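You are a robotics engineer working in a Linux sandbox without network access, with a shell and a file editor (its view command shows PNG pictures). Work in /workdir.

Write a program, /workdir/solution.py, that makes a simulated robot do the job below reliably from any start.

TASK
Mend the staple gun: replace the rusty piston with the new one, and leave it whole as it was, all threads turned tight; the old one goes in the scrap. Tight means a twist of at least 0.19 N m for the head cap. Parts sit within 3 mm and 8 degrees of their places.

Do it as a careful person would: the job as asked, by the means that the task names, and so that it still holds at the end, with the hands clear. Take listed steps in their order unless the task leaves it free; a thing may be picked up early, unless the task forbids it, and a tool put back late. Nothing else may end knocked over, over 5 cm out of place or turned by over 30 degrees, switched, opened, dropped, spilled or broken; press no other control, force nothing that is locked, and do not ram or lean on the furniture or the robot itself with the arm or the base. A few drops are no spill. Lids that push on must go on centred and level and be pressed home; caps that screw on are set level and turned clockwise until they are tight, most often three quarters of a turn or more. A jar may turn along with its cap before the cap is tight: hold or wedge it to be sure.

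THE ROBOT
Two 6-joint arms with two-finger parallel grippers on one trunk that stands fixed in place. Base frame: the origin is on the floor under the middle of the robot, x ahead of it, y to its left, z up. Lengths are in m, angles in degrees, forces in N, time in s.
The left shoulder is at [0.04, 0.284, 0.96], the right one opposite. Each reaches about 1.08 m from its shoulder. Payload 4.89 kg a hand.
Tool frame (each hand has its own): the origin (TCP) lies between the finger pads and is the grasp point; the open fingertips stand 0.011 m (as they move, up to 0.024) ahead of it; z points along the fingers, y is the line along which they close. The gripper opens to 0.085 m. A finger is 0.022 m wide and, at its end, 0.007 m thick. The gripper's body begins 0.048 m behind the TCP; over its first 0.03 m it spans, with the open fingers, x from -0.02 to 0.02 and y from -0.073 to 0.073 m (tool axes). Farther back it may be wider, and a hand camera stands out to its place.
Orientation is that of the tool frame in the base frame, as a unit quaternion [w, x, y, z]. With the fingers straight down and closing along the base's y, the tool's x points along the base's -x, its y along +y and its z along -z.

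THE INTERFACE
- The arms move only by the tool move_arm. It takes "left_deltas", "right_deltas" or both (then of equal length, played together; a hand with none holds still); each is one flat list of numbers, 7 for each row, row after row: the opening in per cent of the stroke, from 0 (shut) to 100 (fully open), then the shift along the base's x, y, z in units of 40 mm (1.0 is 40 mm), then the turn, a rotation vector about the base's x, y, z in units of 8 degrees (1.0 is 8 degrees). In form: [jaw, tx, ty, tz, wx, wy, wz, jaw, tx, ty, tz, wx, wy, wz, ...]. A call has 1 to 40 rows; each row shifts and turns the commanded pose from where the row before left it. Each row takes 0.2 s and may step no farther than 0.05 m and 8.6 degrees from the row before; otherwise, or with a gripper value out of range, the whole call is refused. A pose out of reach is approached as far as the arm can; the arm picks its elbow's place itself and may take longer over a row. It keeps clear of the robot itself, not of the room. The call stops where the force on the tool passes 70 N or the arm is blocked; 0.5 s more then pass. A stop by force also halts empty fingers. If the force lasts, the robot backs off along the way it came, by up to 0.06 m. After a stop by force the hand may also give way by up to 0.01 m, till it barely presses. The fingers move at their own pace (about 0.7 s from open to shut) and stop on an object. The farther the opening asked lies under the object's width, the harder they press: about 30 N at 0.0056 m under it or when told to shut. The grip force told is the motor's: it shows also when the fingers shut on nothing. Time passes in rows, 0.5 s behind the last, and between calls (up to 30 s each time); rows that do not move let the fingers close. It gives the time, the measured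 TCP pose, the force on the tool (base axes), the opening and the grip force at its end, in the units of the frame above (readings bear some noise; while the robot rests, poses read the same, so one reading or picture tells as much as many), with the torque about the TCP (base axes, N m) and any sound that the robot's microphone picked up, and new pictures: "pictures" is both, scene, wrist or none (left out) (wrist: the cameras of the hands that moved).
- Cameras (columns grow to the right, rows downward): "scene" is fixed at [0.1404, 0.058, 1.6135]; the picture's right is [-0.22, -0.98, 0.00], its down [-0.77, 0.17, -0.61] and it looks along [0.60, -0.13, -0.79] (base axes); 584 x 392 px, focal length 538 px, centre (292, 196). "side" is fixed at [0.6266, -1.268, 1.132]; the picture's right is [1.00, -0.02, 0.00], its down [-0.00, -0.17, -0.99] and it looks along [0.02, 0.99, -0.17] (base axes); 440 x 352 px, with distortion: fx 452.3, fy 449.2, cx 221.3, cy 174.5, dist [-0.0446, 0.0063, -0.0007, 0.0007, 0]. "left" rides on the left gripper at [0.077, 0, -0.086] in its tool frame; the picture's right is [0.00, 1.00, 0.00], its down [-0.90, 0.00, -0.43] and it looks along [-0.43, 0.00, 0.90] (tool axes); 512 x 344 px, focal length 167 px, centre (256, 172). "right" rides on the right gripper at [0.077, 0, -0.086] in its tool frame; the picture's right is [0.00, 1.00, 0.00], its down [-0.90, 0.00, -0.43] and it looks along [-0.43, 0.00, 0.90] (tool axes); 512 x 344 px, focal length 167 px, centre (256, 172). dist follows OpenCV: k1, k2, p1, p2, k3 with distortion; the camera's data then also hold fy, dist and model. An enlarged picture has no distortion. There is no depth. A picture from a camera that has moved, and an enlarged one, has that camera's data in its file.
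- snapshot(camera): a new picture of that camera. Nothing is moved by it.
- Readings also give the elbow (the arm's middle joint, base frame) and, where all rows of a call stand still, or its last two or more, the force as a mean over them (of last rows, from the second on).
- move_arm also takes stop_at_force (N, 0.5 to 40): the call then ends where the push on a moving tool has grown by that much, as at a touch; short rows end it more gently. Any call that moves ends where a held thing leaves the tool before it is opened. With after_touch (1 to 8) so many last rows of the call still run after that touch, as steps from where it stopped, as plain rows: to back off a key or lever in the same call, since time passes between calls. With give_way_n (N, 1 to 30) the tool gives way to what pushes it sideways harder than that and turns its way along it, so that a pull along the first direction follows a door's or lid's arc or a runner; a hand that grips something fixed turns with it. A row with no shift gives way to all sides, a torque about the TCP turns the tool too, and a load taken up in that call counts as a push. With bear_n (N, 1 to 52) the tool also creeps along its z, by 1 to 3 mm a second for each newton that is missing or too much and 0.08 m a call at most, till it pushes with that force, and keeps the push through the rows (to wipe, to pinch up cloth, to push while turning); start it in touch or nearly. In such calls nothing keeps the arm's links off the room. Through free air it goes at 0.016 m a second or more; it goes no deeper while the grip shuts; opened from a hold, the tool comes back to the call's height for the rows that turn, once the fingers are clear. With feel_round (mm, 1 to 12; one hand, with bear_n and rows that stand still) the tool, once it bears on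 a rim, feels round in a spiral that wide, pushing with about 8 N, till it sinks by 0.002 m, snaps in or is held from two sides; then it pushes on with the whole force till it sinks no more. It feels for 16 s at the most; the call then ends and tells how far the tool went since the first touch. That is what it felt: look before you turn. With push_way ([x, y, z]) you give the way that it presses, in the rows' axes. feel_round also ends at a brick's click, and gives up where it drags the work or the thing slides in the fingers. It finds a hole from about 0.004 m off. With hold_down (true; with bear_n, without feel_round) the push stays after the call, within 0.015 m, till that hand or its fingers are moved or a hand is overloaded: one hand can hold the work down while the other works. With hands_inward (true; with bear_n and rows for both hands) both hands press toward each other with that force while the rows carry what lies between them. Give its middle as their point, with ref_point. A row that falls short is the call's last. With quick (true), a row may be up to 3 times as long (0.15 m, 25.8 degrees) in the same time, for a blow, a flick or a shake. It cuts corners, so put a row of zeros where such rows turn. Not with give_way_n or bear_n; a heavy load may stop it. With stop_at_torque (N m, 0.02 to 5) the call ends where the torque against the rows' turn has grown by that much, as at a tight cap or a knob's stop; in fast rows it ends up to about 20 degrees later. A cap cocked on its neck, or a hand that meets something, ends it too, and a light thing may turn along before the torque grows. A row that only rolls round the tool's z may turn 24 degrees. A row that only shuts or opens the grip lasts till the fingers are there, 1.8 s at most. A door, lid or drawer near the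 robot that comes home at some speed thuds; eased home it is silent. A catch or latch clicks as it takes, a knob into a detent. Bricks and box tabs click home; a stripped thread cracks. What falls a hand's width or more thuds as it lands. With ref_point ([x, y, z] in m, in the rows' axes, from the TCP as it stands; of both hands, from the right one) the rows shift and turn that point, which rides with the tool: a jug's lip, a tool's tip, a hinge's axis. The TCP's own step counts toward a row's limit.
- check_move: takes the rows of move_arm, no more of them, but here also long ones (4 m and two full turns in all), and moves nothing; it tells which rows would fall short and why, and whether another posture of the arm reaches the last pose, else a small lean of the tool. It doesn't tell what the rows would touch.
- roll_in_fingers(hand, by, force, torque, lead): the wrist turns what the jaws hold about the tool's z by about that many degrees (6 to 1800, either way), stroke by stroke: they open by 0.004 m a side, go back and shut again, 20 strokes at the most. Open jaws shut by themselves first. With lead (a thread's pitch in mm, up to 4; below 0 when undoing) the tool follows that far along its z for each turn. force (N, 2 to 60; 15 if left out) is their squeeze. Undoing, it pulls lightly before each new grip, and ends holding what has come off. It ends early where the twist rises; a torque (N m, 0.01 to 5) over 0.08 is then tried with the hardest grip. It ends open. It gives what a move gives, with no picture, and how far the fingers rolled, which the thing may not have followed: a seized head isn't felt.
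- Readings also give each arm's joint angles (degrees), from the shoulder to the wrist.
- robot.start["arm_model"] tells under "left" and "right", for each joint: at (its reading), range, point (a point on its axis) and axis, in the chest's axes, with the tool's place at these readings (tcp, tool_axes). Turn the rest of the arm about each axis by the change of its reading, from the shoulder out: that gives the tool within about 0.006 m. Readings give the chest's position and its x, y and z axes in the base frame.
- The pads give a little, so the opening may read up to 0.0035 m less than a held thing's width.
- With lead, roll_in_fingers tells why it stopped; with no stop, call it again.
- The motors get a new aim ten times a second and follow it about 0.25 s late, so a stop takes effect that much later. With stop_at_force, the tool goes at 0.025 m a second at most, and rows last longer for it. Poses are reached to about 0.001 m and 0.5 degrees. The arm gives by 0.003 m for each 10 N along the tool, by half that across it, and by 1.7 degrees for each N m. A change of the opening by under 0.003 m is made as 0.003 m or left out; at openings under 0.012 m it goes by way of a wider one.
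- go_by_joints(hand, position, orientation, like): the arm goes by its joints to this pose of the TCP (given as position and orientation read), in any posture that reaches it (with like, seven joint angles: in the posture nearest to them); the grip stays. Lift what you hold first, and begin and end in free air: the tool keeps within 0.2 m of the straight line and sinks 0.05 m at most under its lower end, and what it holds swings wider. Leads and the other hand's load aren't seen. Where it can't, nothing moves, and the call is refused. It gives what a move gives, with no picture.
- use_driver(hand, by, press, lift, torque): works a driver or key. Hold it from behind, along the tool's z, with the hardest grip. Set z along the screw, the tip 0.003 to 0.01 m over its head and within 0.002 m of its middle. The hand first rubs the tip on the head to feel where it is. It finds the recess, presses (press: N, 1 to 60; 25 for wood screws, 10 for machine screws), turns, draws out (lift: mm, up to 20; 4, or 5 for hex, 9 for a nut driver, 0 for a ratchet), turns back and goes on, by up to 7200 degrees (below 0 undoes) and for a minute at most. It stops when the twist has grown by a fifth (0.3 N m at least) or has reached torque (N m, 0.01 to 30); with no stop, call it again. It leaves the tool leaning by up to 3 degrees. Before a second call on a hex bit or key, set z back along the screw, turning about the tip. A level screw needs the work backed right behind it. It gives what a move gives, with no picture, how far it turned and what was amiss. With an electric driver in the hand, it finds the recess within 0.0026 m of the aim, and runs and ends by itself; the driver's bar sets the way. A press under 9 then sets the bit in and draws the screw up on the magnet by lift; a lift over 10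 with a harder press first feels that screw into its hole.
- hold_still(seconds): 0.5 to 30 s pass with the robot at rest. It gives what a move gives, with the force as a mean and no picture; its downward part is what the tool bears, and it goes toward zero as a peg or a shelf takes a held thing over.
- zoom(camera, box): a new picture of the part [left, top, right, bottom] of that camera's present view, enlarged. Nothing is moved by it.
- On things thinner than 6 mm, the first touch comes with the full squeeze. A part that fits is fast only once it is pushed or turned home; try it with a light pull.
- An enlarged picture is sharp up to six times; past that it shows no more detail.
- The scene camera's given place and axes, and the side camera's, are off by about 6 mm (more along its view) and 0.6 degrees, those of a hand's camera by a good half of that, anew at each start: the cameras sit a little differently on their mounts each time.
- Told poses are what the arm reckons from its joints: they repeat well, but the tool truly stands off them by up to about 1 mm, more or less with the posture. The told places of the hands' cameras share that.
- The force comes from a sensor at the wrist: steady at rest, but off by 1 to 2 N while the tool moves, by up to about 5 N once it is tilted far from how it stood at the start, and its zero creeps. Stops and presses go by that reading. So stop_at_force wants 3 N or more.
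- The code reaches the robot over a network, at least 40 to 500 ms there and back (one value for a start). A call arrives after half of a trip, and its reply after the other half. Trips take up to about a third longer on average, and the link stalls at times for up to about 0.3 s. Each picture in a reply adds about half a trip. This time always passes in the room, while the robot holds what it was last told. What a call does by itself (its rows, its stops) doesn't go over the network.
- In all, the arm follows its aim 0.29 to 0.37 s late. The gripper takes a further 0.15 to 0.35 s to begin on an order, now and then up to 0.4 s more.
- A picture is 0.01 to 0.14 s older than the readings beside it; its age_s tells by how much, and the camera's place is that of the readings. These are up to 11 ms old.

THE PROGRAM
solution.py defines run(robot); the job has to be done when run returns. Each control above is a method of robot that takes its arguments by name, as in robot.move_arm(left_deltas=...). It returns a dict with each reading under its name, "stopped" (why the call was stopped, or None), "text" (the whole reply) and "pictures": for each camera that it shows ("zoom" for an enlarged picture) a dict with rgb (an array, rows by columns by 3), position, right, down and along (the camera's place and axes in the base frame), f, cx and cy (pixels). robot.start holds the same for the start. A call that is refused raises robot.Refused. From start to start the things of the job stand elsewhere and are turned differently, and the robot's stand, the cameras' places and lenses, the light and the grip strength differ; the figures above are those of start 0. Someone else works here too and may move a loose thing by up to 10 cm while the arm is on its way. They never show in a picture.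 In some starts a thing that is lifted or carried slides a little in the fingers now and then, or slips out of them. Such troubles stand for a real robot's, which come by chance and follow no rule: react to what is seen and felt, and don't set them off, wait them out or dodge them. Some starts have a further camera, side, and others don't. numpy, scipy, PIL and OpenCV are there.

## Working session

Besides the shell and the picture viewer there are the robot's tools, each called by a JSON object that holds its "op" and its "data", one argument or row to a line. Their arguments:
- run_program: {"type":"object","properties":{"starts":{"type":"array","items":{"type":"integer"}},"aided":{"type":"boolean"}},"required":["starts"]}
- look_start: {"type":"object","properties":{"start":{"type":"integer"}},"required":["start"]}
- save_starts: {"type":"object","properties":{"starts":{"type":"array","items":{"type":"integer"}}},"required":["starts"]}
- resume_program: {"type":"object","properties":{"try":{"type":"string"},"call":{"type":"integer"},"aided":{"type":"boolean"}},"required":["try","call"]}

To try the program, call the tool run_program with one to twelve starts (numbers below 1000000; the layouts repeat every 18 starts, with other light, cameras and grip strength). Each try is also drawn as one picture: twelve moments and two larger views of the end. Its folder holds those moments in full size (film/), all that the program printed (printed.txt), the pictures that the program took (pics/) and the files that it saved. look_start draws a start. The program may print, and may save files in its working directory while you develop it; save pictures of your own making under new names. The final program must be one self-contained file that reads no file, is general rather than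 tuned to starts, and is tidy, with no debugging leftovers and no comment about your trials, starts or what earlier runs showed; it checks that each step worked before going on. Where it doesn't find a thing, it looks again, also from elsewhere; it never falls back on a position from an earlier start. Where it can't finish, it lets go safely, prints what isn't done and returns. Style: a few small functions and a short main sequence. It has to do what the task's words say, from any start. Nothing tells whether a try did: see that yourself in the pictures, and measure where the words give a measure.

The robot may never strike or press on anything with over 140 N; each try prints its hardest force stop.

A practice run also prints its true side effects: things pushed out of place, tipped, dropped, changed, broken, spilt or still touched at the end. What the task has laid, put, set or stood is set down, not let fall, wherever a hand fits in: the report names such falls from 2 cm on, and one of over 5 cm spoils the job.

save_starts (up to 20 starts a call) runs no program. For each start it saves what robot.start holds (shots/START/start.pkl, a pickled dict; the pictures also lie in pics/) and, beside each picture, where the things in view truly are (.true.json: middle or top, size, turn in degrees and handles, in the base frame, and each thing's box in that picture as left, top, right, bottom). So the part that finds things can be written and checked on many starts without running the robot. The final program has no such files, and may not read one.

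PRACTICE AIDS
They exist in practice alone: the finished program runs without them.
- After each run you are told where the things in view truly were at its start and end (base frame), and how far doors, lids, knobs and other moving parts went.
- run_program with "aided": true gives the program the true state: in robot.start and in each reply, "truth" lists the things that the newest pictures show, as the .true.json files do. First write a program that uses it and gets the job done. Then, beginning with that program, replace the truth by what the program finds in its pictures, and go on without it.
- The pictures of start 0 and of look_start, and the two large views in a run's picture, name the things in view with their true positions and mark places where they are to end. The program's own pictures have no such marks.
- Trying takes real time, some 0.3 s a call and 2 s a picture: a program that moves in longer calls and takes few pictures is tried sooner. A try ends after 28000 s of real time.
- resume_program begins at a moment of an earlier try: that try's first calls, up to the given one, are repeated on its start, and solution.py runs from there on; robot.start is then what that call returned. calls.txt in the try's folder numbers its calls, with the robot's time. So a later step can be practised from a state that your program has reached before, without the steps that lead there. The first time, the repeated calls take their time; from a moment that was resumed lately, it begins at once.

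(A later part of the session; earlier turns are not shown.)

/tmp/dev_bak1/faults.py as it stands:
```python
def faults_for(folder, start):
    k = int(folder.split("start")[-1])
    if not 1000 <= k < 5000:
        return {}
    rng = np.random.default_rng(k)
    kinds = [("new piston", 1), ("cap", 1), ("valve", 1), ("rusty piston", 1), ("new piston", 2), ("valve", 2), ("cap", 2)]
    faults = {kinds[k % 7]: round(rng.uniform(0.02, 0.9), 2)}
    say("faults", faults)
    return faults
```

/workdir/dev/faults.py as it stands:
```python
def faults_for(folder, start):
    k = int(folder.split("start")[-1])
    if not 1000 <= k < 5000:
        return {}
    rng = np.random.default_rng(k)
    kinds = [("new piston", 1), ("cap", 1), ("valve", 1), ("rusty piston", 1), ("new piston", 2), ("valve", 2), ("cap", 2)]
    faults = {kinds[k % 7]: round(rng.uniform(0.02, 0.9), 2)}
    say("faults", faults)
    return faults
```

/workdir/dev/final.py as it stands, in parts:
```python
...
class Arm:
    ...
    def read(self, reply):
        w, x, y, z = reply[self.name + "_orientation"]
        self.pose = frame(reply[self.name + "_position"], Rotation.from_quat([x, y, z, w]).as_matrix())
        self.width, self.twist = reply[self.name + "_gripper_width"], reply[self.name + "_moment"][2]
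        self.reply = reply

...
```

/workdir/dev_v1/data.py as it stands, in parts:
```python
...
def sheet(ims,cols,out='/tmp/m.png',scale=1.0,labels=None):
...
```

{"op": "run_program", "data": {
  "starts": [6000,6010,6012,6013,6014,6015,6016,6017,6018,6019,6020,6021],
  "aided": true
}}

```text
start 6000: the program ran to its end; ended at 442 s after 188 calls; force stops 0; side effects: none; picture: runs/044_start6000/film.png
truly, at the start (base frame, m): new piston middle [0.666, 0.235, 0.75], turned 122.0 degrees; head cap middle [0.649, 0.14, 0.907], turned -45.0 degrees; scrap top [0.86, -0.124, 0.744], turned -21.0 degrees; piston holder middle [0.473, 0.163, 0.779], turned -46.0 degrees
truly, at the end (base frame, m): new piston middle [0.649, 0.14, 0.855], turned 134.0 degrees; head cap middle [0.649, 0.14, 0.907], turned 84.0 degrees; rusty piston middle [0.862, -0.124, 0.754], turned 44.0 degrees; scrap top [0.86, -0.124, 0.744], turned -21.0 degrees

start 6010: the program ran to its end; ended at 433 s after 186 calls; force stops 0; side effects: none; picture: runs/044_start6010/film.png
truly, at the start (base frame, m): new piston middle [0.441, -0.192, 0.75], turned 86.0 degrees; head cap middle [0.458, -0.31, 0.907], turned -90.0 degrees; scrap top [0.494, -0.612, 0.744], turned -95.0 degrees; piston holder middle [0.507, -0.119, 0.779], turned -63.0 degrees; scrap tray middle [0.494, -0.612, 0.755], turned -95.0 degrees
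truly, at the end (base frame, m): new piston middle [0.458, -0.31, 0.855], turned -91.0 degrees; head cap middle [0.458, -0.31, 0.907], turned 57.0 degrees; rusty piston middle [0.481, -0.604, 0.754], turned 164.0 degrees; scrap top [0.494, -0.612, 0.744], turned -95.0 degrees

start 6012: the program ran to its end; ended at 370 s after 186 calls; force stops 0; side effects: none; picture: runs/044_start6012/film.png
truly, at the start (base frame, m): new piston middle [0.561, -0.024, 0.75], turned 20.0 degrees; head cap middle [0.649, -0.001, 0.907], turned -45.0 degrees; scrap top [0.807, -0.267, 0.744], turned -44.0 degrees; piston holder middle [0.491, 0.096, 0.779], turned -39.0 degrees
truly, at the end (base frame, m): new piston middle [0.649, -0.001, 0.855], turned 134.0 degrees; head cap middle [0.649, -0.001, 0.907], turned 55.0 degrees; rusty piston middle [0.824, -0.268, 0.753], turned 37.0 degrees; scrap top [0.807, -0.267, 0.744], turned -44.0 degrees

start 6013: the program ran to its end; ended at 433 s after 220 calls; force stops 0; side effects: none; picture: runs/044_start6013/film.png
truly, at the start (base frame, m): new piston middle [0.433, -0.258, 0.75], turned -35.0 degrees; head cap middle [0.508, -0.36, 0.907], turned -90.0 degrees; scrap top [0.537, -0.747, 0.744], turned -62.0 degrees
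truly, at the end (base frame, m): new piston middle [0.508, -0.36, 0.855], turned -90.0 degrees; head cap middle [0.508, -0.36, 0.907], turned -15.0 degrees; rusty piston middle [0.54, -0.733, 0.754], turned -177.0 degrees; scrap top [0.537, -0.747, 0.744], turned -62.0 degrees
139 the cap is not where it was expected

start 6014: the program ran to its end; ended at 408 s after 196 calls; force stops 0; side effects: none; picture: runs/044_start6014/film.png
truly, at the start (base frame, m): new piston middle [0.67, 0.285, 0.75], turned 113.0 degrees; head cap middle [0.72, 0.14, 0.907], turned -45.0 degrees; scrap top [0.989, -0.082, 0.744], turned -45.0 degrees; piston holder middle [0.532, 0.201, 0.779], turned -83.0 degrees
truly, at the end (base frame, m): new piston middle [0.72, 0.14, 0.855], turned -45.0 degrees; head cap middle [0.72, 0.14, 0.907], turned 82.0 degrees; rusty piston middle [1.003, -0.083, 0.754], turned 77.0 degrees; scrap top [0.989, -0.082, 0.744], turned -45.0 degrees

start 6015: the program ran to its end; ended at 420 s after 197 calls; force stops 0; side effects: none; picture: runs/044_start6015/film.png
truly, at the start (base frame, m): new piston middle [0.742, 0.083, 0.75], turned -171.0 degrees; head cap middle [0.649, -0.001, 0.907], turned -45.0 degrees; scrap top [0.887, -0.27, 0.744], turned -12.0 degrees; piston holder middle [0.641, 0.2, 0.779], turned -37.0 degrees
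truly, at the end (base frame, m): new piston middle [0.649, -0.001, 0.855], turned -45.0 degrees; head cap middle [0.649, -0.001, 0.907], turned 87.0 degrees; rusty piston middle [0.902, -0.262, 0.754], turned 66.0 degrees; scrap top [0.887, -0.27, 0.744], turned -12.0 degrees

start 6016: the program ran to its end; ended at 440 s after 190 calls; force stops 0; side effects: none; picture: runs/044_start6016/film.png
truly, at the start (base frame, m): new piston middle [0.672, -0.125, 0.753], turned -99.0 degrees; head cap middle [0.649, -0.001, 0.907], turned -45.0 degrees; scrap top [0.815, -0.23, 0.744], turned -57.0 degrees; scrap tray middle [0.815, -0.23, 0.755], turned -57.0 degrees
truly, at the end (base frame, m): new piston middle [0.649, -0.001, 0.855], turned -46.0 degrees; head cap middle [0.649, -0.001, 0.907], turned 92.0 degrees; rusty piston middle [0.8, -0.233, 0.754], turned -151.0 degrees; scrap top [0.815, -0.23, 0.744], turned -57.0 degrees

start 6017: the program ran to its end; ended at 432 s after 182 calls; force stops 0; side effects: none; picture: runs/044_start6017/film.png
truly, at the start (base frame, m): new piston middle [0.454, 0.097, 0.75], turned 42.0 degrees; head cap middle [0.649, -0.001, 0.907], turned -45.0 degrees; scrap top [0.867, -0.255, 0.744], turned -43.0 degrees; piston holder middle [0.484, 0.128, 0.779], turned -15.0 degrees; leaflet middle [0.834, 0.058, 0.873], turned -40.0 degrees
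truly, at the end (base frame, m): new piston middle [0.649, -0.002, 0.855], turned -45.0 degrees; head cap middle [0.649, -0.001, 0.907], turned 11.0 degrees; rusty piston middle [0.871, -0.241, 0.754], turned -168.0 degrees; scrap top [0.867, -0.255, 0.744], turned -43.0 degrees

start 6018: the program ran to its end; ended at 391 s after 190 calls; force stops 0; side effects: none; picture: runs/044_start6018/film.png
truly, at the start (base frame, m): new piston middle [0.666, 0.235, 0.75], turned 122.0 degrees; head cap middle [0.649, 0.14, 0.907], turned -45.0 degrees; scrap top [0.86, -0.124, 0.744], turned -21.0 degrees; piston holder middle [0.473, 0.163, 0.779], turned -46.0 degrees
truly, at the end (base frame, m): new piston middle [0.649, 0.14, 0.855], turned 135.0 degrees; head cap middle [0.649, 0.14, 0.907], turned 81.0 degrees; rusty piston middle [0.86, -0.13, 0.754], turned 43.0 degrees; scrap top [0.86, -0.124, 0.744], turned -21.0 degrees

start 6019: the program ran to its end; ended at 393 s after 186 calls; force stops 0; side effects: none; picture: runs/044_start6019/film.png
truly, at the start (base frame, m): new piston middle [0.508, 0.193, 0.75], turned -20.0 degrees; head cap middle [0.408, 0.19, 0.907], turned -90.0 degrees; scrap top [0.419, -0.198, 0.744], turned -65.0 degrees; scrap tray middle [0.419, -0.198, 0.755], turned -65.0 degrees; leaflet middle [0.734, 0.148, 0.873], turned -99.0 degrees
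truly, at the end (base frame, m): new piston middle [0.408, 0.19, 0.855], turned -91.0 degrees; head cap middle [0.408, 0.19, 0.907], turned 7.0 degrees; rusty piston middle [0.432, -0.205, 0.754], turned -144.0 degrees; scrap top [0.419, -0.198, 0.744], turned -65.0 degrees; brown swatch middle [0.373, -0.58, 0.756], turned -90.0 degrees

start 6020: the program ran to its end; ended at 438 s after 193 calls; force stops 0; side effects: none; picture: runs/044_start6020/film.png
truly, at the start (base frame, m): new piston middle [0.719, -0.133, 0.75], turned 165.0 degrees; head cap middle [0.72, -0.001, 0.907], turned -45.0 degrees; scrap top [0.89, -0.257, 0.744], turned -68.0 degrees; piston holder middle [0.53, 0.075, 0.779], turned -73.0 degrees
truly, at the end (base frame, m): new piston middle [0.72, -0.001, 0.855], turned 134.0 degrees; head cap middle [0.72, -0.001, 0.907], turned 70.0 degrees; rusty piston middle [0.877, -0.253, 0.754], turned -167.0 degrees; scrap top [0.89, -0.257, 0.744], turned -68.0 degrees

start 6021: the program ran to its end; ended at 410 s after 185 calls; force stops 0; side effects: none; picture: runs/044_start6021/film.png
truly, at the start (base frame, m): new piston middle [0.384, -0.182, 0.75], turned 146.0 degrees; head cap middle [0.458, -0.41, 0.907], turned -90.0 degrees; scrap top [0.48, -0.796, 0.744], turned -62.0 degrees; leaflet middle [0.639, -0.42, 0.873], turned -88.0 degrees; piston holder middle [0.481, -0.308, 0.779], turned -98.0 degrees
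truly, at the end (base frame, m): new piston middle [0.459, -0.41, 0.855], turned -91.0 degrees; head cap middle [0.458, -0.41, 0.907], turned -95.0 degrees; rusty piston middle [0.484, -0.782, 0.754], turned -177.0 degrees; scrap top [0.48, -0.796, 0.744], turned -62.0 degrees
```

```bash
cd /workdir && for d in runs/044*; do echo -n "$d: "; awk '/check_grip new/{buf=""} / n(9|10|5) j0 \[/{for(i=1;i<=NF;i++) if($i=="w") buf=buf" "$(i+1)} /confirm new piston/{out=buf} END{print out}' $d/log.txt; done; sed -n 140,226p dev/vis.py; cat dev/shapes.py
```

```text
runs/044_start6000:  0.0141 0.0141
runs/044_start6010:  0.014 0.014
runs/044_start6012:  0.014 0.014
runs/044_start6013:  0.0139 0.0136 0.0139 0.0139
runs/044_start6014:  0.0139 0.0139
runs/044_start6015:  0.0139 0.0139
runs/044_start6016:  0.0136 0.0136
runs/044_start6017:  0.0137 0.0137
runs/044_start6018:  0.014 0.014
runs/044_start6019:  0.0139 0.0139
runs/044_start6020:  0.0134 0.0134
runs/044_start6021:  0.0135 0.0135
def match(views, shape, poses):
    """How well the shape fits the views at each of the poses."""
    if len(poses) > BATCH:
        return np.concatenate([match(views, shape, batch) for batch in batches(poses)])
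    total = 0.0
    for view in views:
        seen = {aspect: aspect(poses, place(view.camera)) for aspect in {cue.aspect for cue in shape}}
        for kind, weight, points, aspect in shape:
            turned, share = seen[aspect]
            total = total + (weight * share * view.fit(kind, points, turned) if np.any(share) else 0.0)
    return total / len(views)


def refine(views, shape, pose, spans, steps, pivot=None):
    """The best-fitting pose within the spans of shift and turn in the pivot's frame, and its score."""
    pivot, steps = frame(place(pose)) if pivot is None else pivot, np.where(spans, steps, 0.0)
    moves = lattice(*map(ticks, spans, steps))
    for _ in range(12):
        turns = Rotation.from_rotvec(moves[:, 3:], degrees=True).as_matrix()
        tries = pivot @ frame(moves[:, :3], turns) @ (inv(pivot) @ pose)
        scores = match(views, shape, tries)
        pose, steps = tries[scores.argmax()], steps * 0.7
        moves = lattice(*map(ticks, steps, steps))
    return pose, scores.max()


def candidates(views, shape, centre, half, step, headings=(0.0,), count=4):
    """Poses of the shape on the level round the centre, with their scores, best first."""
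    spots = shifted(centre, square(half, step))
    spots = spots[np.argsort(-match(views, shape[:1], spots))[:30000 // len(headings)]]
    tries = swivelled(spots[:, None], np.array(headings)).reshape(-1, 4, 4)
    scores, swing = match(views, shape, tries), headings[-1] / len(headings)
    found = []
    while len(found) < count and len(tries):
        best = tries[scores.argmax()]
        found.append(refine(views, shape, best, [step, step, 0, 0, 0, swing], [step / 2] * 5 + [swing / 2]))
        others = apart(tries, best) > max(0.02, 4 * step)
        tries, scores = tries[others], scores[others]
    return sorted(found, key=lambda pair: -pair[1])


def outline(half_x, half_y, z, middle=0.0, count=7):
    along = np.linspace(-0.85, 0.85, count)
    return np.r_[lattice(along, [-1, 1], 0), lattice([-1, 1], along, 0)] * [half_x, half_y, 0] + [middle, 0, z]


def arcs(radius, *heights, half=70, count=13):
    """Lines round the side of a round thing that faces along its x axis."""
    return np.array([radius * heading(np.linspace(-half, half, count)) + z * UP for z in heights])


def rings(radius, *heights):
    return arcs(radius, *heights, half=175, count=36)


def rods(radius, angles, start, end, count=8):
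    """Lines along a round thing, so many degrees round from its x axis."""
    return radius * heading(np.array(angles, float))[:, None] + lattice(0, 0, np.linspace(start, end, count))


def sheet_points(across, up):
    """Points of the leaflet's leaning face; its origin lies on the table under the face's middle."""
    return lattice(across, up) @ np.array([[1, 0, 0], [0, 0.452, 0.892]]) - [0, 0.067, 0]


# The gun's origin lies on the table under its head, with x along the handle.
GUN = [Cue("green", 0.6, np.r_[circle(0.018, 0.08, 6), circle(0.018, 0.11, 6)]),
       Cue("green", -0.6, circle(0.06, 0.1)),
       Cue("grey", 0.25, circle(0.015, 0.192, 6)),
       Cue("grey", 0.25, lattice(np.linspace(0.05, 0.15, 5), [-0.012, 0.012], 0.115)),
       Cue("grey", 0.3, outline(0.109, 0.039, 0.008, 0.0735)),
       Cue("grey", -0.3, outline(0.119, 0.049, 0.004, 0.0735))]
TRAY = [Cue("yellow", 0.7, outline(0.072, 0.057, 0.018)),
        Cue("glowing", 0.5, outline(0.071, 0.056, 0.027)),
        Cue("glowing", -0.5, outline(0.08, 0.065, 0.03))]
HOLDER = [Cue("wood", 0.4, np.r_[circle(0.022, 0.078, 8), circle(0.022, 0.03, 4)]),
          Cue("wood", 0.5, outline(0.025, 0.025, 0.078, count=4)),
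          Cue("wood", -0.5, outline(0.032, 0.032, 0.078, count=4)),
          Cue("dark", 0.2, circle(0.002, 0.078, 4))]
HOLE = [Cue("dark", 0.5, circle(0.005, 0.078, 24)),
        Cue("wood", 0.2, circle(0.008, 0.078, 24)),
        Cue("edge", 0.3, rings(0.0065, 0.078))]
LEAFLET = [Cue("paper", 0.3, sheet_points(np.linspace(-0.04, 0.04, 5), np.linspace(0.11, 0.19, 5))),
           Cue("paper", 0.4, sheet_points(np.linspace(-0.2, 0.2, 15), [0.007, 0.025])),
           Cue("paper", -0.4, sheet_points(np.linspace(-0.2, 0.2, 15), [-0.009])),
           Cue("paper", 0.3, sheet_points([-0.203, 0.203], np.linspace(0.02, 0.28, 8))),
           Cue("paper", -0.3, sheet_points([-0.22, 0.22], np.linspace(0.02, 0.28, 8)))]

# A part's z axis points down when it is in the gun. Its origin lies in its middle, but a
# piston's in its disc, with x across the width of its blade.
CAP = [Cue("grey", 0.1, circle(0.015, 0.0, 6)),
       Cue("edge", 0.55, rings(0.020, -0.025), head),
       Cue("edge", 0.35, rings(0.02454, -0.0229), head),
       Cue("edge", 0.9, np.r_[rings(0.0205, 0.025), rings(0.026, 0.025)], foot),
       Cue("edge", 0.3, rods(0.0257, [-84, 84], -0.019, 0.021), flank),
       Cue("edge", 0.4, np.r_[arcs(0.0245, -0.0229), arcs(0.026, 0.025)], flank),
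       Cue("grain", 0.4, rods(0.025, range(-50, 51, 9), -0.019, -0.012, 2), flank),
       Cue("grain", -0.2, rods(0.025, range(-50, 51, 9), 0.013, 0.021, 2), flank)]
VALVE = [Cue("red", 0.3, arcs(0.016, -0.007, 0.0, 0.006, half=55, count=5), side),
         Cue("edge", 0.3, arcs(0.0169, 0.01), head),
         Cue("edge", 0.3, arcs(0.017, -0.009, half=145, count=31), head),
         Cue("edge", 0.1, arcs(0.016, -0.01), head),
         Cue("edge", 0.3, arcs(0.017, -0.009), foot),
         Cue("edge", 0.4, rings(0.0169, 0.01), foot),
         Cue("edge", 0.3, arcs(0.0168, -0.0095, 0.01), flank),
         Cue("edge", 0.25, rods(0.017, [-86, 86], -0.007, 0.007), flank),
         Cue("red", 0.15, lattice(0.002, [-0.0015, 0.0015], [-0.013, -0.015]), flank)]
COILS = arcs(0.0075, *np.linspace(-0.007, 0.007, 15), half=55, count=5)
SPRING = [Cue("metal", 0.3, COILS, side),
          Cue("grain", 0.5, COILS, side),
          Cue("metal", 0.3, rings(0.0072, -0.008), head),
          Cue("metal", 0.3, rings(0.0072, 0.008), foot),
          Cue("grain", 0.3, arcs(0.0075, -0.006, -0.003, 0, 0.003, 0.006, half=80, count=9), flank),
          Cue("metal", -0.4, rods(0.0105, [-90, 90], -0.008, 0.008), side),
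          Cue("metal", -0.3, arcs(0.005, -0.0105, 0.0105), flank)]
BLADE = np.array([rods(0.0032, [-21, 21], 0.012, 0.074, 12),
                  *(rods(0.004, [roll, roll + 180], 0.012, 0.074, 12) for roll in (50, 90, 130))])
NEW_LYING = [Cue("blue", 0.45, arcs(0.0135, -0.0006, 0.0006), side),
             Cue("ridge", 0.15, lattice(0.003, 0, np.linspace(0.012, 0.074, 16))),
             Cue("edge", 0.3, BLADE),
             Cue("metal", 0.1, arcs(0.007, -0.01, -0.016, count=3), side)]
RUSTY_LYING = [Cue("rust", 0.3, arcs(0.0125, -0.003, 0.003, count=7), side),
               Cue("rust", 0.2, arcs(0.006, -0.008, -0.013, -0.018, count=5), side),
               Cue("rust", 0.3, lattice(0, 0, np.linspace(0.012, 0.074, 16))),
               Cue("edge", 0.2, arcs(0.0137, -0.0012, 0.0012), side),
               Cue("rust", -0.3, rods(0.007, [-90, 90], 0.02, 0.074), side)]
FACE = np.r_[circle(0.003, -0.02, 6), circle(0.0105, -0.004)]
RIMS = [Cue("edge", 0.3, rings(0.0056, -0.02)),
        Cue("edge", 0.1, rings(0.007, -0.0186)),
        Cue("edge", 0.15, rings(0.0133, -0.004))]
NEW_UPRIGHT = [Cue("metal", 0.45, FACE), Cue("rust", -0.3, FACE), Cue("dark", -0.8, FACE[:6]), *RIMS]
RUSTY_UPRIGHT = [Cue("rust", 0.45, FACE), Cue("metal", -0.3, FACE), *RIMS]
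TIP = [Cue("edge", 0.25, np.linspace([-0.003, 0.00115, 0.078], [0.003, 0.00115, 0.078], 15)[None], corner)]
NEW_HELD = [Cue("blue", 0.3, arcs(0.0137, 0.0), side),
            Cue("edge", 0.3, rings(0.0056, -0.02), head),
            Cue("edge", 0.2, rings(0.007, -0.0186), head),
            Cue("edge", 0.5, arcs(0.0131, 0.004), flank),
            Cue("edge", 0.3, arcs(0.0131, -0.004), side),
            Cue("edge", 0.4, rods(0.00416, [-16, 164], 0.045, 0.077, 14), corner),
            Cue("edge", 0.1, np.linspace([0.004, -0.0008, 0.078], [0.004, 0.0008, 0.078], 3)[None], corner),
            Cue("edge", -0.2, rods(0.00416, [-16, 164], 0.081, 0.086, 4), corner), *TIP]


def glimpse(colour, radius):
    """A small thing in a wide picture: a patch of its colour that was not there before."""
    patch = np.r_[circle(0, 0, 1), circle(radius, 0, 6)]
    return [Cue("change", 0.7, patch), Cue(colour, 0.5, patch), Cue("change", -0.4, circle(2 * radius + 0.012, 0))]
```

View /workdir/runs/044_start6000/film.png

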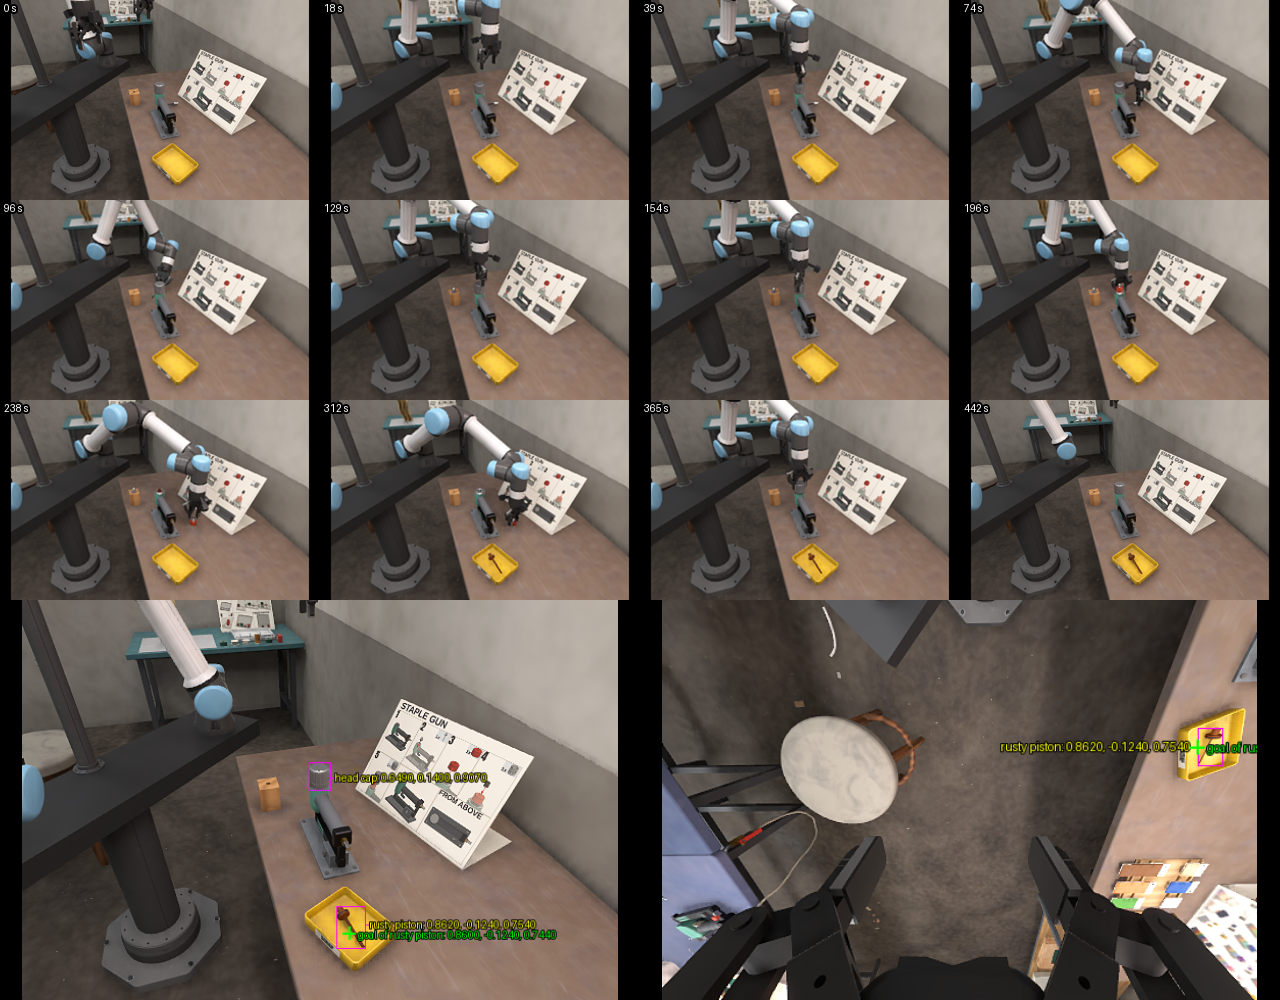

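```bash
cd /workdir && ./mk final && cp solution.py dev/solution_v4.py && grep -nE "open\(|pickle|truth|/workdir|start [0-9]|TODO|dbg" solution.py; grep -n "print(" solution.py; awk 'length>120' solution.py | wc -l; wc -l solution.py
```

```text
1464:    print("Not done:", "; ".join(undone))
1473:        print("Trouble:", trouble)
0
1484 solution.py
```

{"op": "run_program", "data": {
  "starts": [7000,7001,7002,7003,7004,7005,7006,7007,7008,7009,7010,7011]
}}

```text
start 7000: the program ran to its end; ended at 453 s after 190 calls; force stops 0; side effects: none; picture: runs/045_start7000/film.png
truly, at the start (base frame, m): new piston middle [0.441, -0.192, 0.75], turned 86.0 degrees; head cap middle [0.458, -0.31, 0.907], turned -90.0 degrees; scrap top [0.494, -0.612, 0.744], turned -95.0 degrees; piston holder middle [0.507, -0.118, 0.779], turned -63.0 degrees
truly, at the end (base frame, m): new piston middle [0.458, -0.31, 0.855], turned 91.0 degrees; head cap middle [0.458, -0.31, 0.907], turned 55.0 degrees; rusty piston middle [0.485, -0.604, 0.754], turned 6.0 degrees; scrap top [0.494, -0.612, 0.744], turned -95.0 degrees

start 7001: the program ran to its end; ended at 547 s after 260 calls; force stops 0; side effects: none; picture: runs/045_start7001/film.png
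truly, at the start (base frame, m): new piston middle [0.332, -0.291, 0.75], turned -62.0 degrees; head cap middle [0.408, -0.41, 0.907], turned -90.0 degrees; scrap top [0.397, -0.71, 0.744], turned -94.0 degrees; scrap tray middle [0.397, -0.71, 0.755], turned -94.0 degrees; piston holder middle [0.514, -0.289, 0.779], turned -78.0 degrees
truly, at the end (base frame, m): new piston middle [0.408, -0.41, 0.855], turned -90.0 degrees; head cap middle [0.408, -0.41, 0.907], turned -46.0 degrees; rusty piston middle [0.389, -0.7, 0.754], turned -165.0 degrees; scrap top [0.397, -0.71, 0.744], turned -94.0 degrees
Trouble: the new piston slipped out of the fingers

start 7002: the program ran to its end; ended at 489 s after 226 calls; force stops 0; side effects: none; picture: runs/045_start7002/film.png
truly, at the start (base frame, m): new piston middle [0.561, -0.024, 0.75], turned 20.0 degrees; head cap middle [0.649, -0.001, 0.907], turned -45.0 degrees; scrap top [0.807, -0.267, 0.744], turned -44.0 degrees; piston holder middle [0.491, 0.096, 0.779], turned -39.0 degrees; scrap tray middle [0.807, -0.267, 0.755], turned -44.0 degrees; leaflet middle [0.829, 0.131, 0.873], turned -62.0 degrees
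truly, at the end (base frame, m): new piston middle [0.649, -0.002, 0.855], turned 134.0 degrees; head cap middle [0.649, -0.001, 0.907], turned -5.0 degrees; rusty piston middle [0.823, -0.269, 0.753], turned 38.0 degrees; scrap top [0.807, -0.267, 0.744], turned -44.0 degrees
Trouble: the cap slipped out of the fingers

start 7003: the program ran to its end; ended at 388 s after 198 calls; force stops 0; side effects: none; picture: runs/045_start7003/film.png
truly, at the start (base frame, m): new piston middle [0.433, -0.258, 0.75], turned -35.0 degrees; head cap middle [0.508, -0.36, 0.907], turned -90.0 degrees; scrap top [0.537, -0.747, 0.744], turned -62.0 degrees
truly, at the end (base frame, m): new piston middle [0.508, -0.359, 0.855], turned -91.0 degrees; head cap middle [0.508, -0.36, 0.907], turned -14.0 degrees; rusty piston middle [0.551, -0.754, 0.754], turned -142.0 degrees; scrap top [0.537, -0.747, 0.744], turned -62.0 degrees

start 7004: the program ran to its end; ended at 507 s after 262 calls; force stops 0; side effects: none; picture: runs/045_start7004/film.png
truly, at the start (base frame, m): new piston middle [0.67, 0.285, 0.75], turned 113.0 degrees; head cap middle [0.72, 0.14, 0.907], turned -45.0 degrees; scrap top [0.989, -0.082, 0.744], turned -45.0 degrees; piston holder middle [0.532, 0.201, 0.779], turned -83.0 degrees
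truly, at the end (base frame, m): new piston middle [0.72, 0.14, 0.855], turned -45.0 degrees; head cap middle [0.72, 0.14, 0.907], turned -97.0 degrees; rusty piston middle [1.008, -0.084, 0.754], turned 76.0 degrees; scrap top [0.989, -0.082, 0.744], turned -45.0 degrees
Trouble: the cap slipped out of the fingers

start 7005: the program ran to its end; ended at 436 s after 193 calls; force stops 0; side effects: none; picture: runs/045_start7005/film.png
truly, at the start (base frame, m): new piston middle [0.742, 0.083, 0.75], turned -171.0 degrees; head cap middle [0.649, -0.001, 0.907], turned -45.0 degrees; scrap top [0.887, -0.27, 0.744], turned -12.0 degrees; piston holder middle [0.641, 0.2, 0.779], turned -37.0 degrees
truly, at the end (base frame, m): new piston middle [0.649, -0.001, 0.855], turned -46.0 degrees; head cap middle [0.649, -0.001, 0.907], turned 99.0 degrees; rusty piston middle [0.898, -0.275, 0.754], turned 66.0 degrees; scrap top [0.887, -0.27, 0.744], turned -12.0 degrees

start 7006: the program ran to its end; ended at 432 s after 187 calls; force stops 0; side effects: none; picture: runs/045_start7006/film.png
truly, at the start (base frame, m): new piston middle [0.672, -0.125, 0.753], turned -99.0 degrees; head cap middle [0.649, -0.001, 0.907], turned -45.0 degrees; scrap top [0.815, -0.23, 0.744], turned -57.0 degrees; piston holder middle [0.602, 0.187, 0.779], turned -77.0 degrees; scrap tray middle [0.815, -0.23, 0.755], turned -57.0 degrees
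truly, at the end (base frame, m): new piston middle [0.649, -0.001, 0.855], turned -46.0 degrees; head cap middle [0.649, -0.001, 0.907], turned 92.0 degrees; rusty piston middle [0.799, -0.23, 0.754], turned -151.0 degrees; scrap top [0.815, -0.23, 0.744], turned -57.0 degrees

start 7007: the program ran to its end; ended at 385 s after 182 calls; force stops 0; side effects: none; picture: runs/045_start7007/film.png
truly, at the start (base frame, m): new piston middle [0.454, 0.097, 0.75], turned 42.0 degrees; head cap middle [0.649, -0.001, 0.907], turned -45.0 degrees; scrap top [0.867, -0.255, 0.744], turned -43.0 degrees; piston holder middle [0.484, 0.128, 0.779], turned -15.0 degrees
truly, at the end (base frame, m): new piston middle [0.649, -0.002, 0.855], turned -46.0 degrees; head cap middle [0.649, -0.001, 0.907], turned 25.0 degrees; rusty piston middle [0.872, -0.242, 0.754], turned -168.0 degrees; scrap top [0.867, -0.255, 0.744], turned -43.0 degrees

start 7008: the program ran to its end; ended at 397 s after 186 calls; force stops 0; side effects: none; picture: runs/045_start7008/film.png
truly, at the start (base frame, m): new piston middle [0.666, 0.235, 0.75], turned 122.0 degrees; head cap middle [0.649, 0.14, 0.907], turned -45.0 degrees; scrap top [0.86, -0.124, 0.744], turned -21.0 degrees; piston holder middle [0.473, 0.163, 0.779], turned -46.0 degrees
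truly, at the end (base frame, m): new piston middle [0.649, 0.14, 0.855], turned 134.0 degrees; head cap middle [0.649, 0.14, 0.907], turned 85.0 degrees; rusty piston middle [0.862, -0.127, 0.754], turned 43.0 degrees; scrap top [0.86, -0.124, 0.744], turned -21.0 degrees

start 7009: the program ran to its end; ended at 458 s after 187 calls; force stops 0; side effects: none; picture: runs/045_start7009/film.png
truly, at the start (base frame, m): new piston middle [0.508, 0.193, 0.75], turned -20.0 degrees; head cap middle [0.408, 0.19, 0.907], turned -90.0 degrees; scrap top [0.419, -0.198, 0.744], turned -65.0 degrees; scrap tray middle [0.419, -0.198, 0.755], turned -65.0 degrees
truly, at the end (base frame, m): new piston middle [0.408, 0.19, 0.855], turned -91.0 degrees; head cap middle [0.408, 0.19, 0.907], turned 10.0 degrees; rusty piston middle [0.416, -0.218, 0.753], turned -43.0 degrees; scrap top [0.419, -0.198, 0.744], turned -65.0 degrees; brown swatch middle [0.373, -0.58, 0.756], turned -90.0 degrees

start 7010: the program ran to its end; ended at 589 s after 273 calls; force stops 0; side effects: none; picture: runs/045_start7010/film.png
truly, at the start (base frame, m): new piston middle [0.719, -0.133, 0.75], turned 165.0 degrees; head cap middle [0.72, -0.001, 0.907], turned -45.0 degrees; scrap top [0.89, -0.257, 0.744], turned -68.0 degrees; piston holder middle [0.53, 0.075, 0.779], turned -73.0 degrees
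truly, at the end (base frame, m): new piston middle [0.719, -0.002, 0.855], turned 144.0 degrees; head cap middle [0.72, -0.001, 0.907], turned 150.0 degrees; rusty piston middle [0.877, -0.254, 0.754], turned -155.0 degrees; scrap top [0.89, -0.257, 0.744], turned -68.0 degrees
Trouble: the cap slipped out of the fingers
Trouble: the new piston slipped out of the fingers

start 7011: the program ran to its end; ended at 1144 s after 621 calls; force stops 0; side effects: none; picture: runs/045_start7011/film.png
truly, at the start (base frame, m): new piston middle [0.384, -0.182, 0.75], turned 146.0 degrees; head cap middle [0.458, -0.41, 0.907], turned -90.0 degrees; scrap top [0.48, -0.796, 0.744], turned -62.0 degrees; piston holder middle [0.481, -0.308, 0.779], turned -98.0 degrees
truly, at the end (base frame, m): new piston middle [0.481, -0.308, 0.793], turned -4.0 degrees; head valve middle [0.509, -0.12, 0.753], turned -87.0 degrees; valve spring middle [0.508, -0.12, 0.768], turned -87.0 degrees; head cap middle [0.368, -0.3, 0.765], turned -101.0 degrees; rusty piston middle [0.487, -0.781, 0.754], turned -178.0 degrees; scrap top [0.48, -0.796, 0.744], turned -62.0 degrees
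Trouble: the new piston does not go in
Trouble: the new piston does not go in
Trouble: the new piston does not go in
Trouble: the new piston does not go in
Trouble: the new piston does not go in
Not done: the new piston is not in the gun; the valve is not in the gun; the cap is not in the gun; the cap is not screwed tight
```

```bash
cd /workdir; ls runs/045_start7011 | head; ls runs/045_start7011/pics | wc -l; sed -n 100,150p runs/045_start7011/calls.txt | cut -c1-200
```

```text
calls.txt
film
film.png
pics
printed.txt
solution.py
224
100 237.1 s move_arm
101 238.9 s move_arm
102 240.0 s move_arm
103 240.2 s zoom
104 245.5 s move_arm
105 245.8 s zoom
106 247.1 s move_arm
107 249.6 s move_arm
108 251.5 s move_arm
109 254.1 s move_arm
110 254.3 s zoom
111 257.3 s move_arm
112 258.4 s move_arm
113 263.3 s move_arm
114 264.4 s move_arm
115 266.0 s move_arm
116 267.1 s move_arm
117 268.7 s move_arm
118 269.8 s move_arm
119 271.5 s move_arm
120 272.6 s move_arm
121 274.1 s move_arm
122 275.2 s move_arm
123 276.8 s move_arm
124 277.9 s move_arm
125 279.5 s move_arm
126 280.9 s move_arm
127 282.4 s move_arm
128 282.7 s zoom
129 285.7 s move_arm
130 286.9 s move_arm
131 291.9 s move_arm
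132 293.0 s move_arm
133 294.6 s move_arm
134 295.8 s move_arm
135 297.3 s move_arm
136 298.4 s move_arm
137 300.1 s move_arm
138 301.3 s move_arm
139 302.9 s move_arm
140 304.1 s move_arm
141 305.7 s move_arm
142 306.8 s move_arm
143 308.4 s move_arm
144 309.7 s move_arm
145 311.2 s move_arm
146 311.6 s zoom
147 315.3 s move_arm
148 316.4 s move_arm
149 321.2 s move_arm
150 322.4 s move_arm
```

View /workdir/runs/045_start7011/film.png

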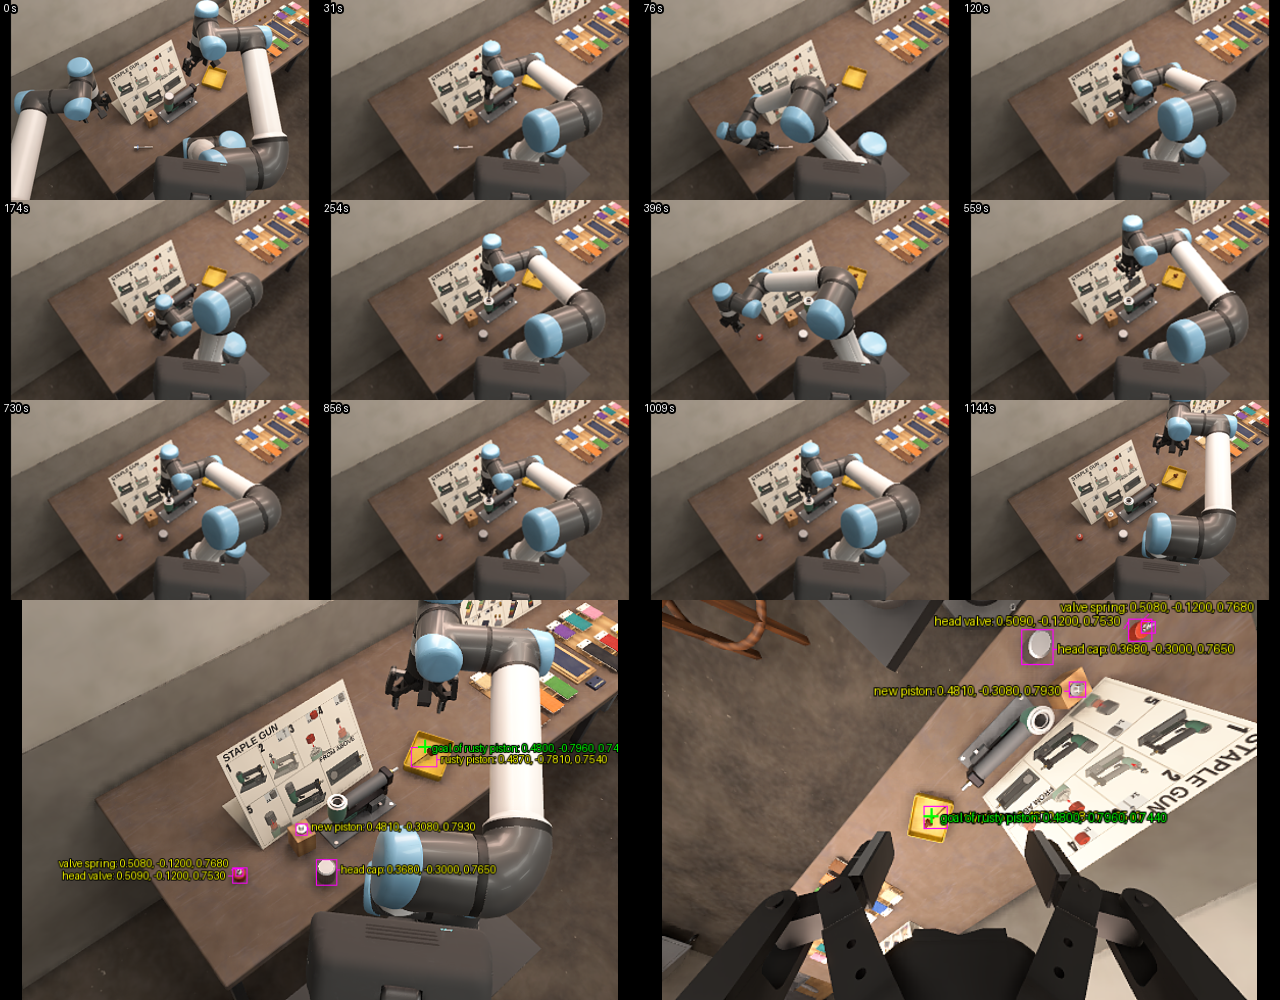

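```bash
cd /workdir && ls runs/045_start7011/pics | grep png | tr '\n' ' ' | cut -c1-900; cat dev/data.py
```

```text
000_left.png 000_right.png 000_scene.png 000_side.png 001_scene.png 002_left.png 003_right.png 007_zoom.png 008_zoom.png 011_zoom.png 012_zoom.png 014_zoom.png 015_zoom.png 018_zoom.png 020_zoom.png 022_zoom.png 025_zoom.png 027_zoom.png 038_zoom.png 040_zoom.png 043_zoom.png 045_zoom.png 050_zoom.png 057_zoom.png 058_zoom.png 069_zoom.png 109_zoom.png 125_zoom.png 131_zoom.png 133_zoom.png 139_zoom.png 158_zoom.png 178_zoom.png 198_zoom.png 219_zoom.png 220_zoom.png 222_zoom.png 223_zoom.png 225_zoom.png 226_zoom.png 228_zoom.png 230_zoom.png 232_zoom.png 235_zoom.png 237_zoom.png 239_zoom.png 241_zoom.png 242_zoom.png 250_zoom.png 255_zoom.png 274_zoom.png 293_zoom.png 312_zoom.png 333_zoom.png 334_zoom.png 336_zoom.png 337_zoom.png 339_zoom.png 340_zoom.png 342_zoom.png 344_zoom.png 346_zoom.png 348_zoom.png 351_zoom.png 353_zoom.png 355_zoom.png 356_zoom.png 363_zoom.png 369_zoom.png
import pickle,glob,numpy as np,cv2
def load(pat='runs/011_start*'):
    out={}
    for d in sorted(glob.glob('/workdir/'+pat),key=lambda s:int(s.split('start')[-1])):
        try: out[int(d.split('start')[-1])]=pickle.load(open(d+'/data.pkl','rb'))
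        except FileNotFoundError: pass
    return out
def sheet(ims,cols,out='/tmp/m.png',scale=1.0,labels=None):
    ims=[np.ascontiguousarray(np.clip(i,0,255).astype('u1')) for i in ims]
    ims=[cv2.cvtColor(i,cv2.COLOR_GRAY2RGB) if i.ndim==2 else i for i in ims]
    if scale!=1: ims=[cv2.resize(i,None,fx=scale,fy=scale,interpolation=cv2.INTER_AREA if scale<1 else cv2.INTER_CUBIC) for i in ims]
    h=max(i.shape[0] for i in ims);w=max(i.shape[1] for i in ims);rows=(len(ims)+cols-1)//cols
    M=np.zeros((h*rows,w*cols,3),'u1')
    for k,i in enumerate(ims):
        if labels: cv2.putText(i,str(labels[k]),(3,14),0,0.5,(0,255,0),1)
        M[(k//cols)*h:(k//cols)*h+i.shape[0],(k%cols)*w:(k%cols)*w+i.shape[1]]=i
    cv2.imwrite(out,M[...,::-1])
```

```bash
cd /workdir && ./mk && python3 - <<'E'
exec(open('/workdir/dev/off.py').read())
ks=[57,131,133,139,158,178,198,255]
sheet([cv2.imread(f'runs/045_start7011/pics/{k:03d}_zoom.png')[...,::-1] for k in ks],4,scale=0.62,labels=ks)
E
```

```text
(no output)
```

View /tmp/m.png

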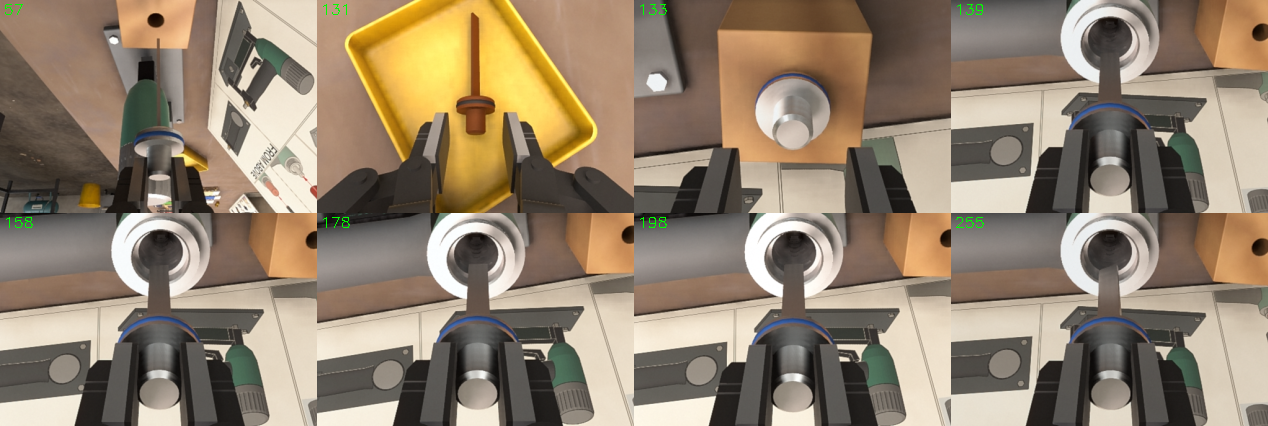

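{"op": "run_program", "data": {
  "starts": [7011,7010],
  "aided": true
}}

```text
start 7011: the program ran to its end; ended at 1185 s after 645 calls; force stops 1, the hardest at 70 N; side effects: none; picture: runs/046_start7011/film.png
truly, at the start (base frame, m): new piston middle [0.384, -0.182, 0.75], turned 146.0 degrees; head cap middle [0.458, -0.41, 0.907], turned -90.0 degrees; scrap top [0.48, -0.796, 0.744], turned -62.0 degrees; piston holder middle [0.481, -0.308, 0.779], turned -98.0 degrees
truly, at the end (base frame, m): new piston middle [0.481, -0.307, 0.793], turned 1.0 degrees; head valve middle [0.428, -0.18, 0.753], turned -30.0 degrees; valve spring middle [0.427, -0.181, 0.768], turned -31.0 degrees; head cap middle [0.368, -0.3, 0.765], turned -102.0 degrees; rusty piston middle [0.464, -0.786, 0.754], turned -126.0 degrees; scrap top [0.48, -0.796, 0.744], turned -62.0 degrees
90 the right arm was stopped: stopped in row 11 (right; 204 the new piston does not go in; 311 the new piston does not go in; 418 the new piston does not go in; 525 the new piston does not go in; 632 the new piston does not go in; 641  the new piston is not in

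start 7010: the program ran to its end; ended at 524 s after 225 calls; force stops 0; side effects: none; picture: runs/046_start7010/film.png
truly, at the start (base frame, m): new piston middle [0.719, -0.133, 0.75], turned 165.0 degrees; head cap middle [0.72, -0.001, 0.907], turned -45.0 degrees; scrap top [0.89, -0.257, 0.744], turned -68.0 degrees; piston holder middle [0.53, 0.075, 0.779], turned -73.0 degrees
truly, at the end (base frame, m): new piston middle [0.72, -0.002, 0.855], turned 134.0 degrees; head cap middle [0.72, -0.001, 0.907], turned 121.0 degrees; rusty piston middle [0.875, -0.255, 0.754], turned -154.0 degrees; scrap top [0.89, -0.257, 0.744], turned -68.0 degrees
89 the cap slipped out of the fingers
```

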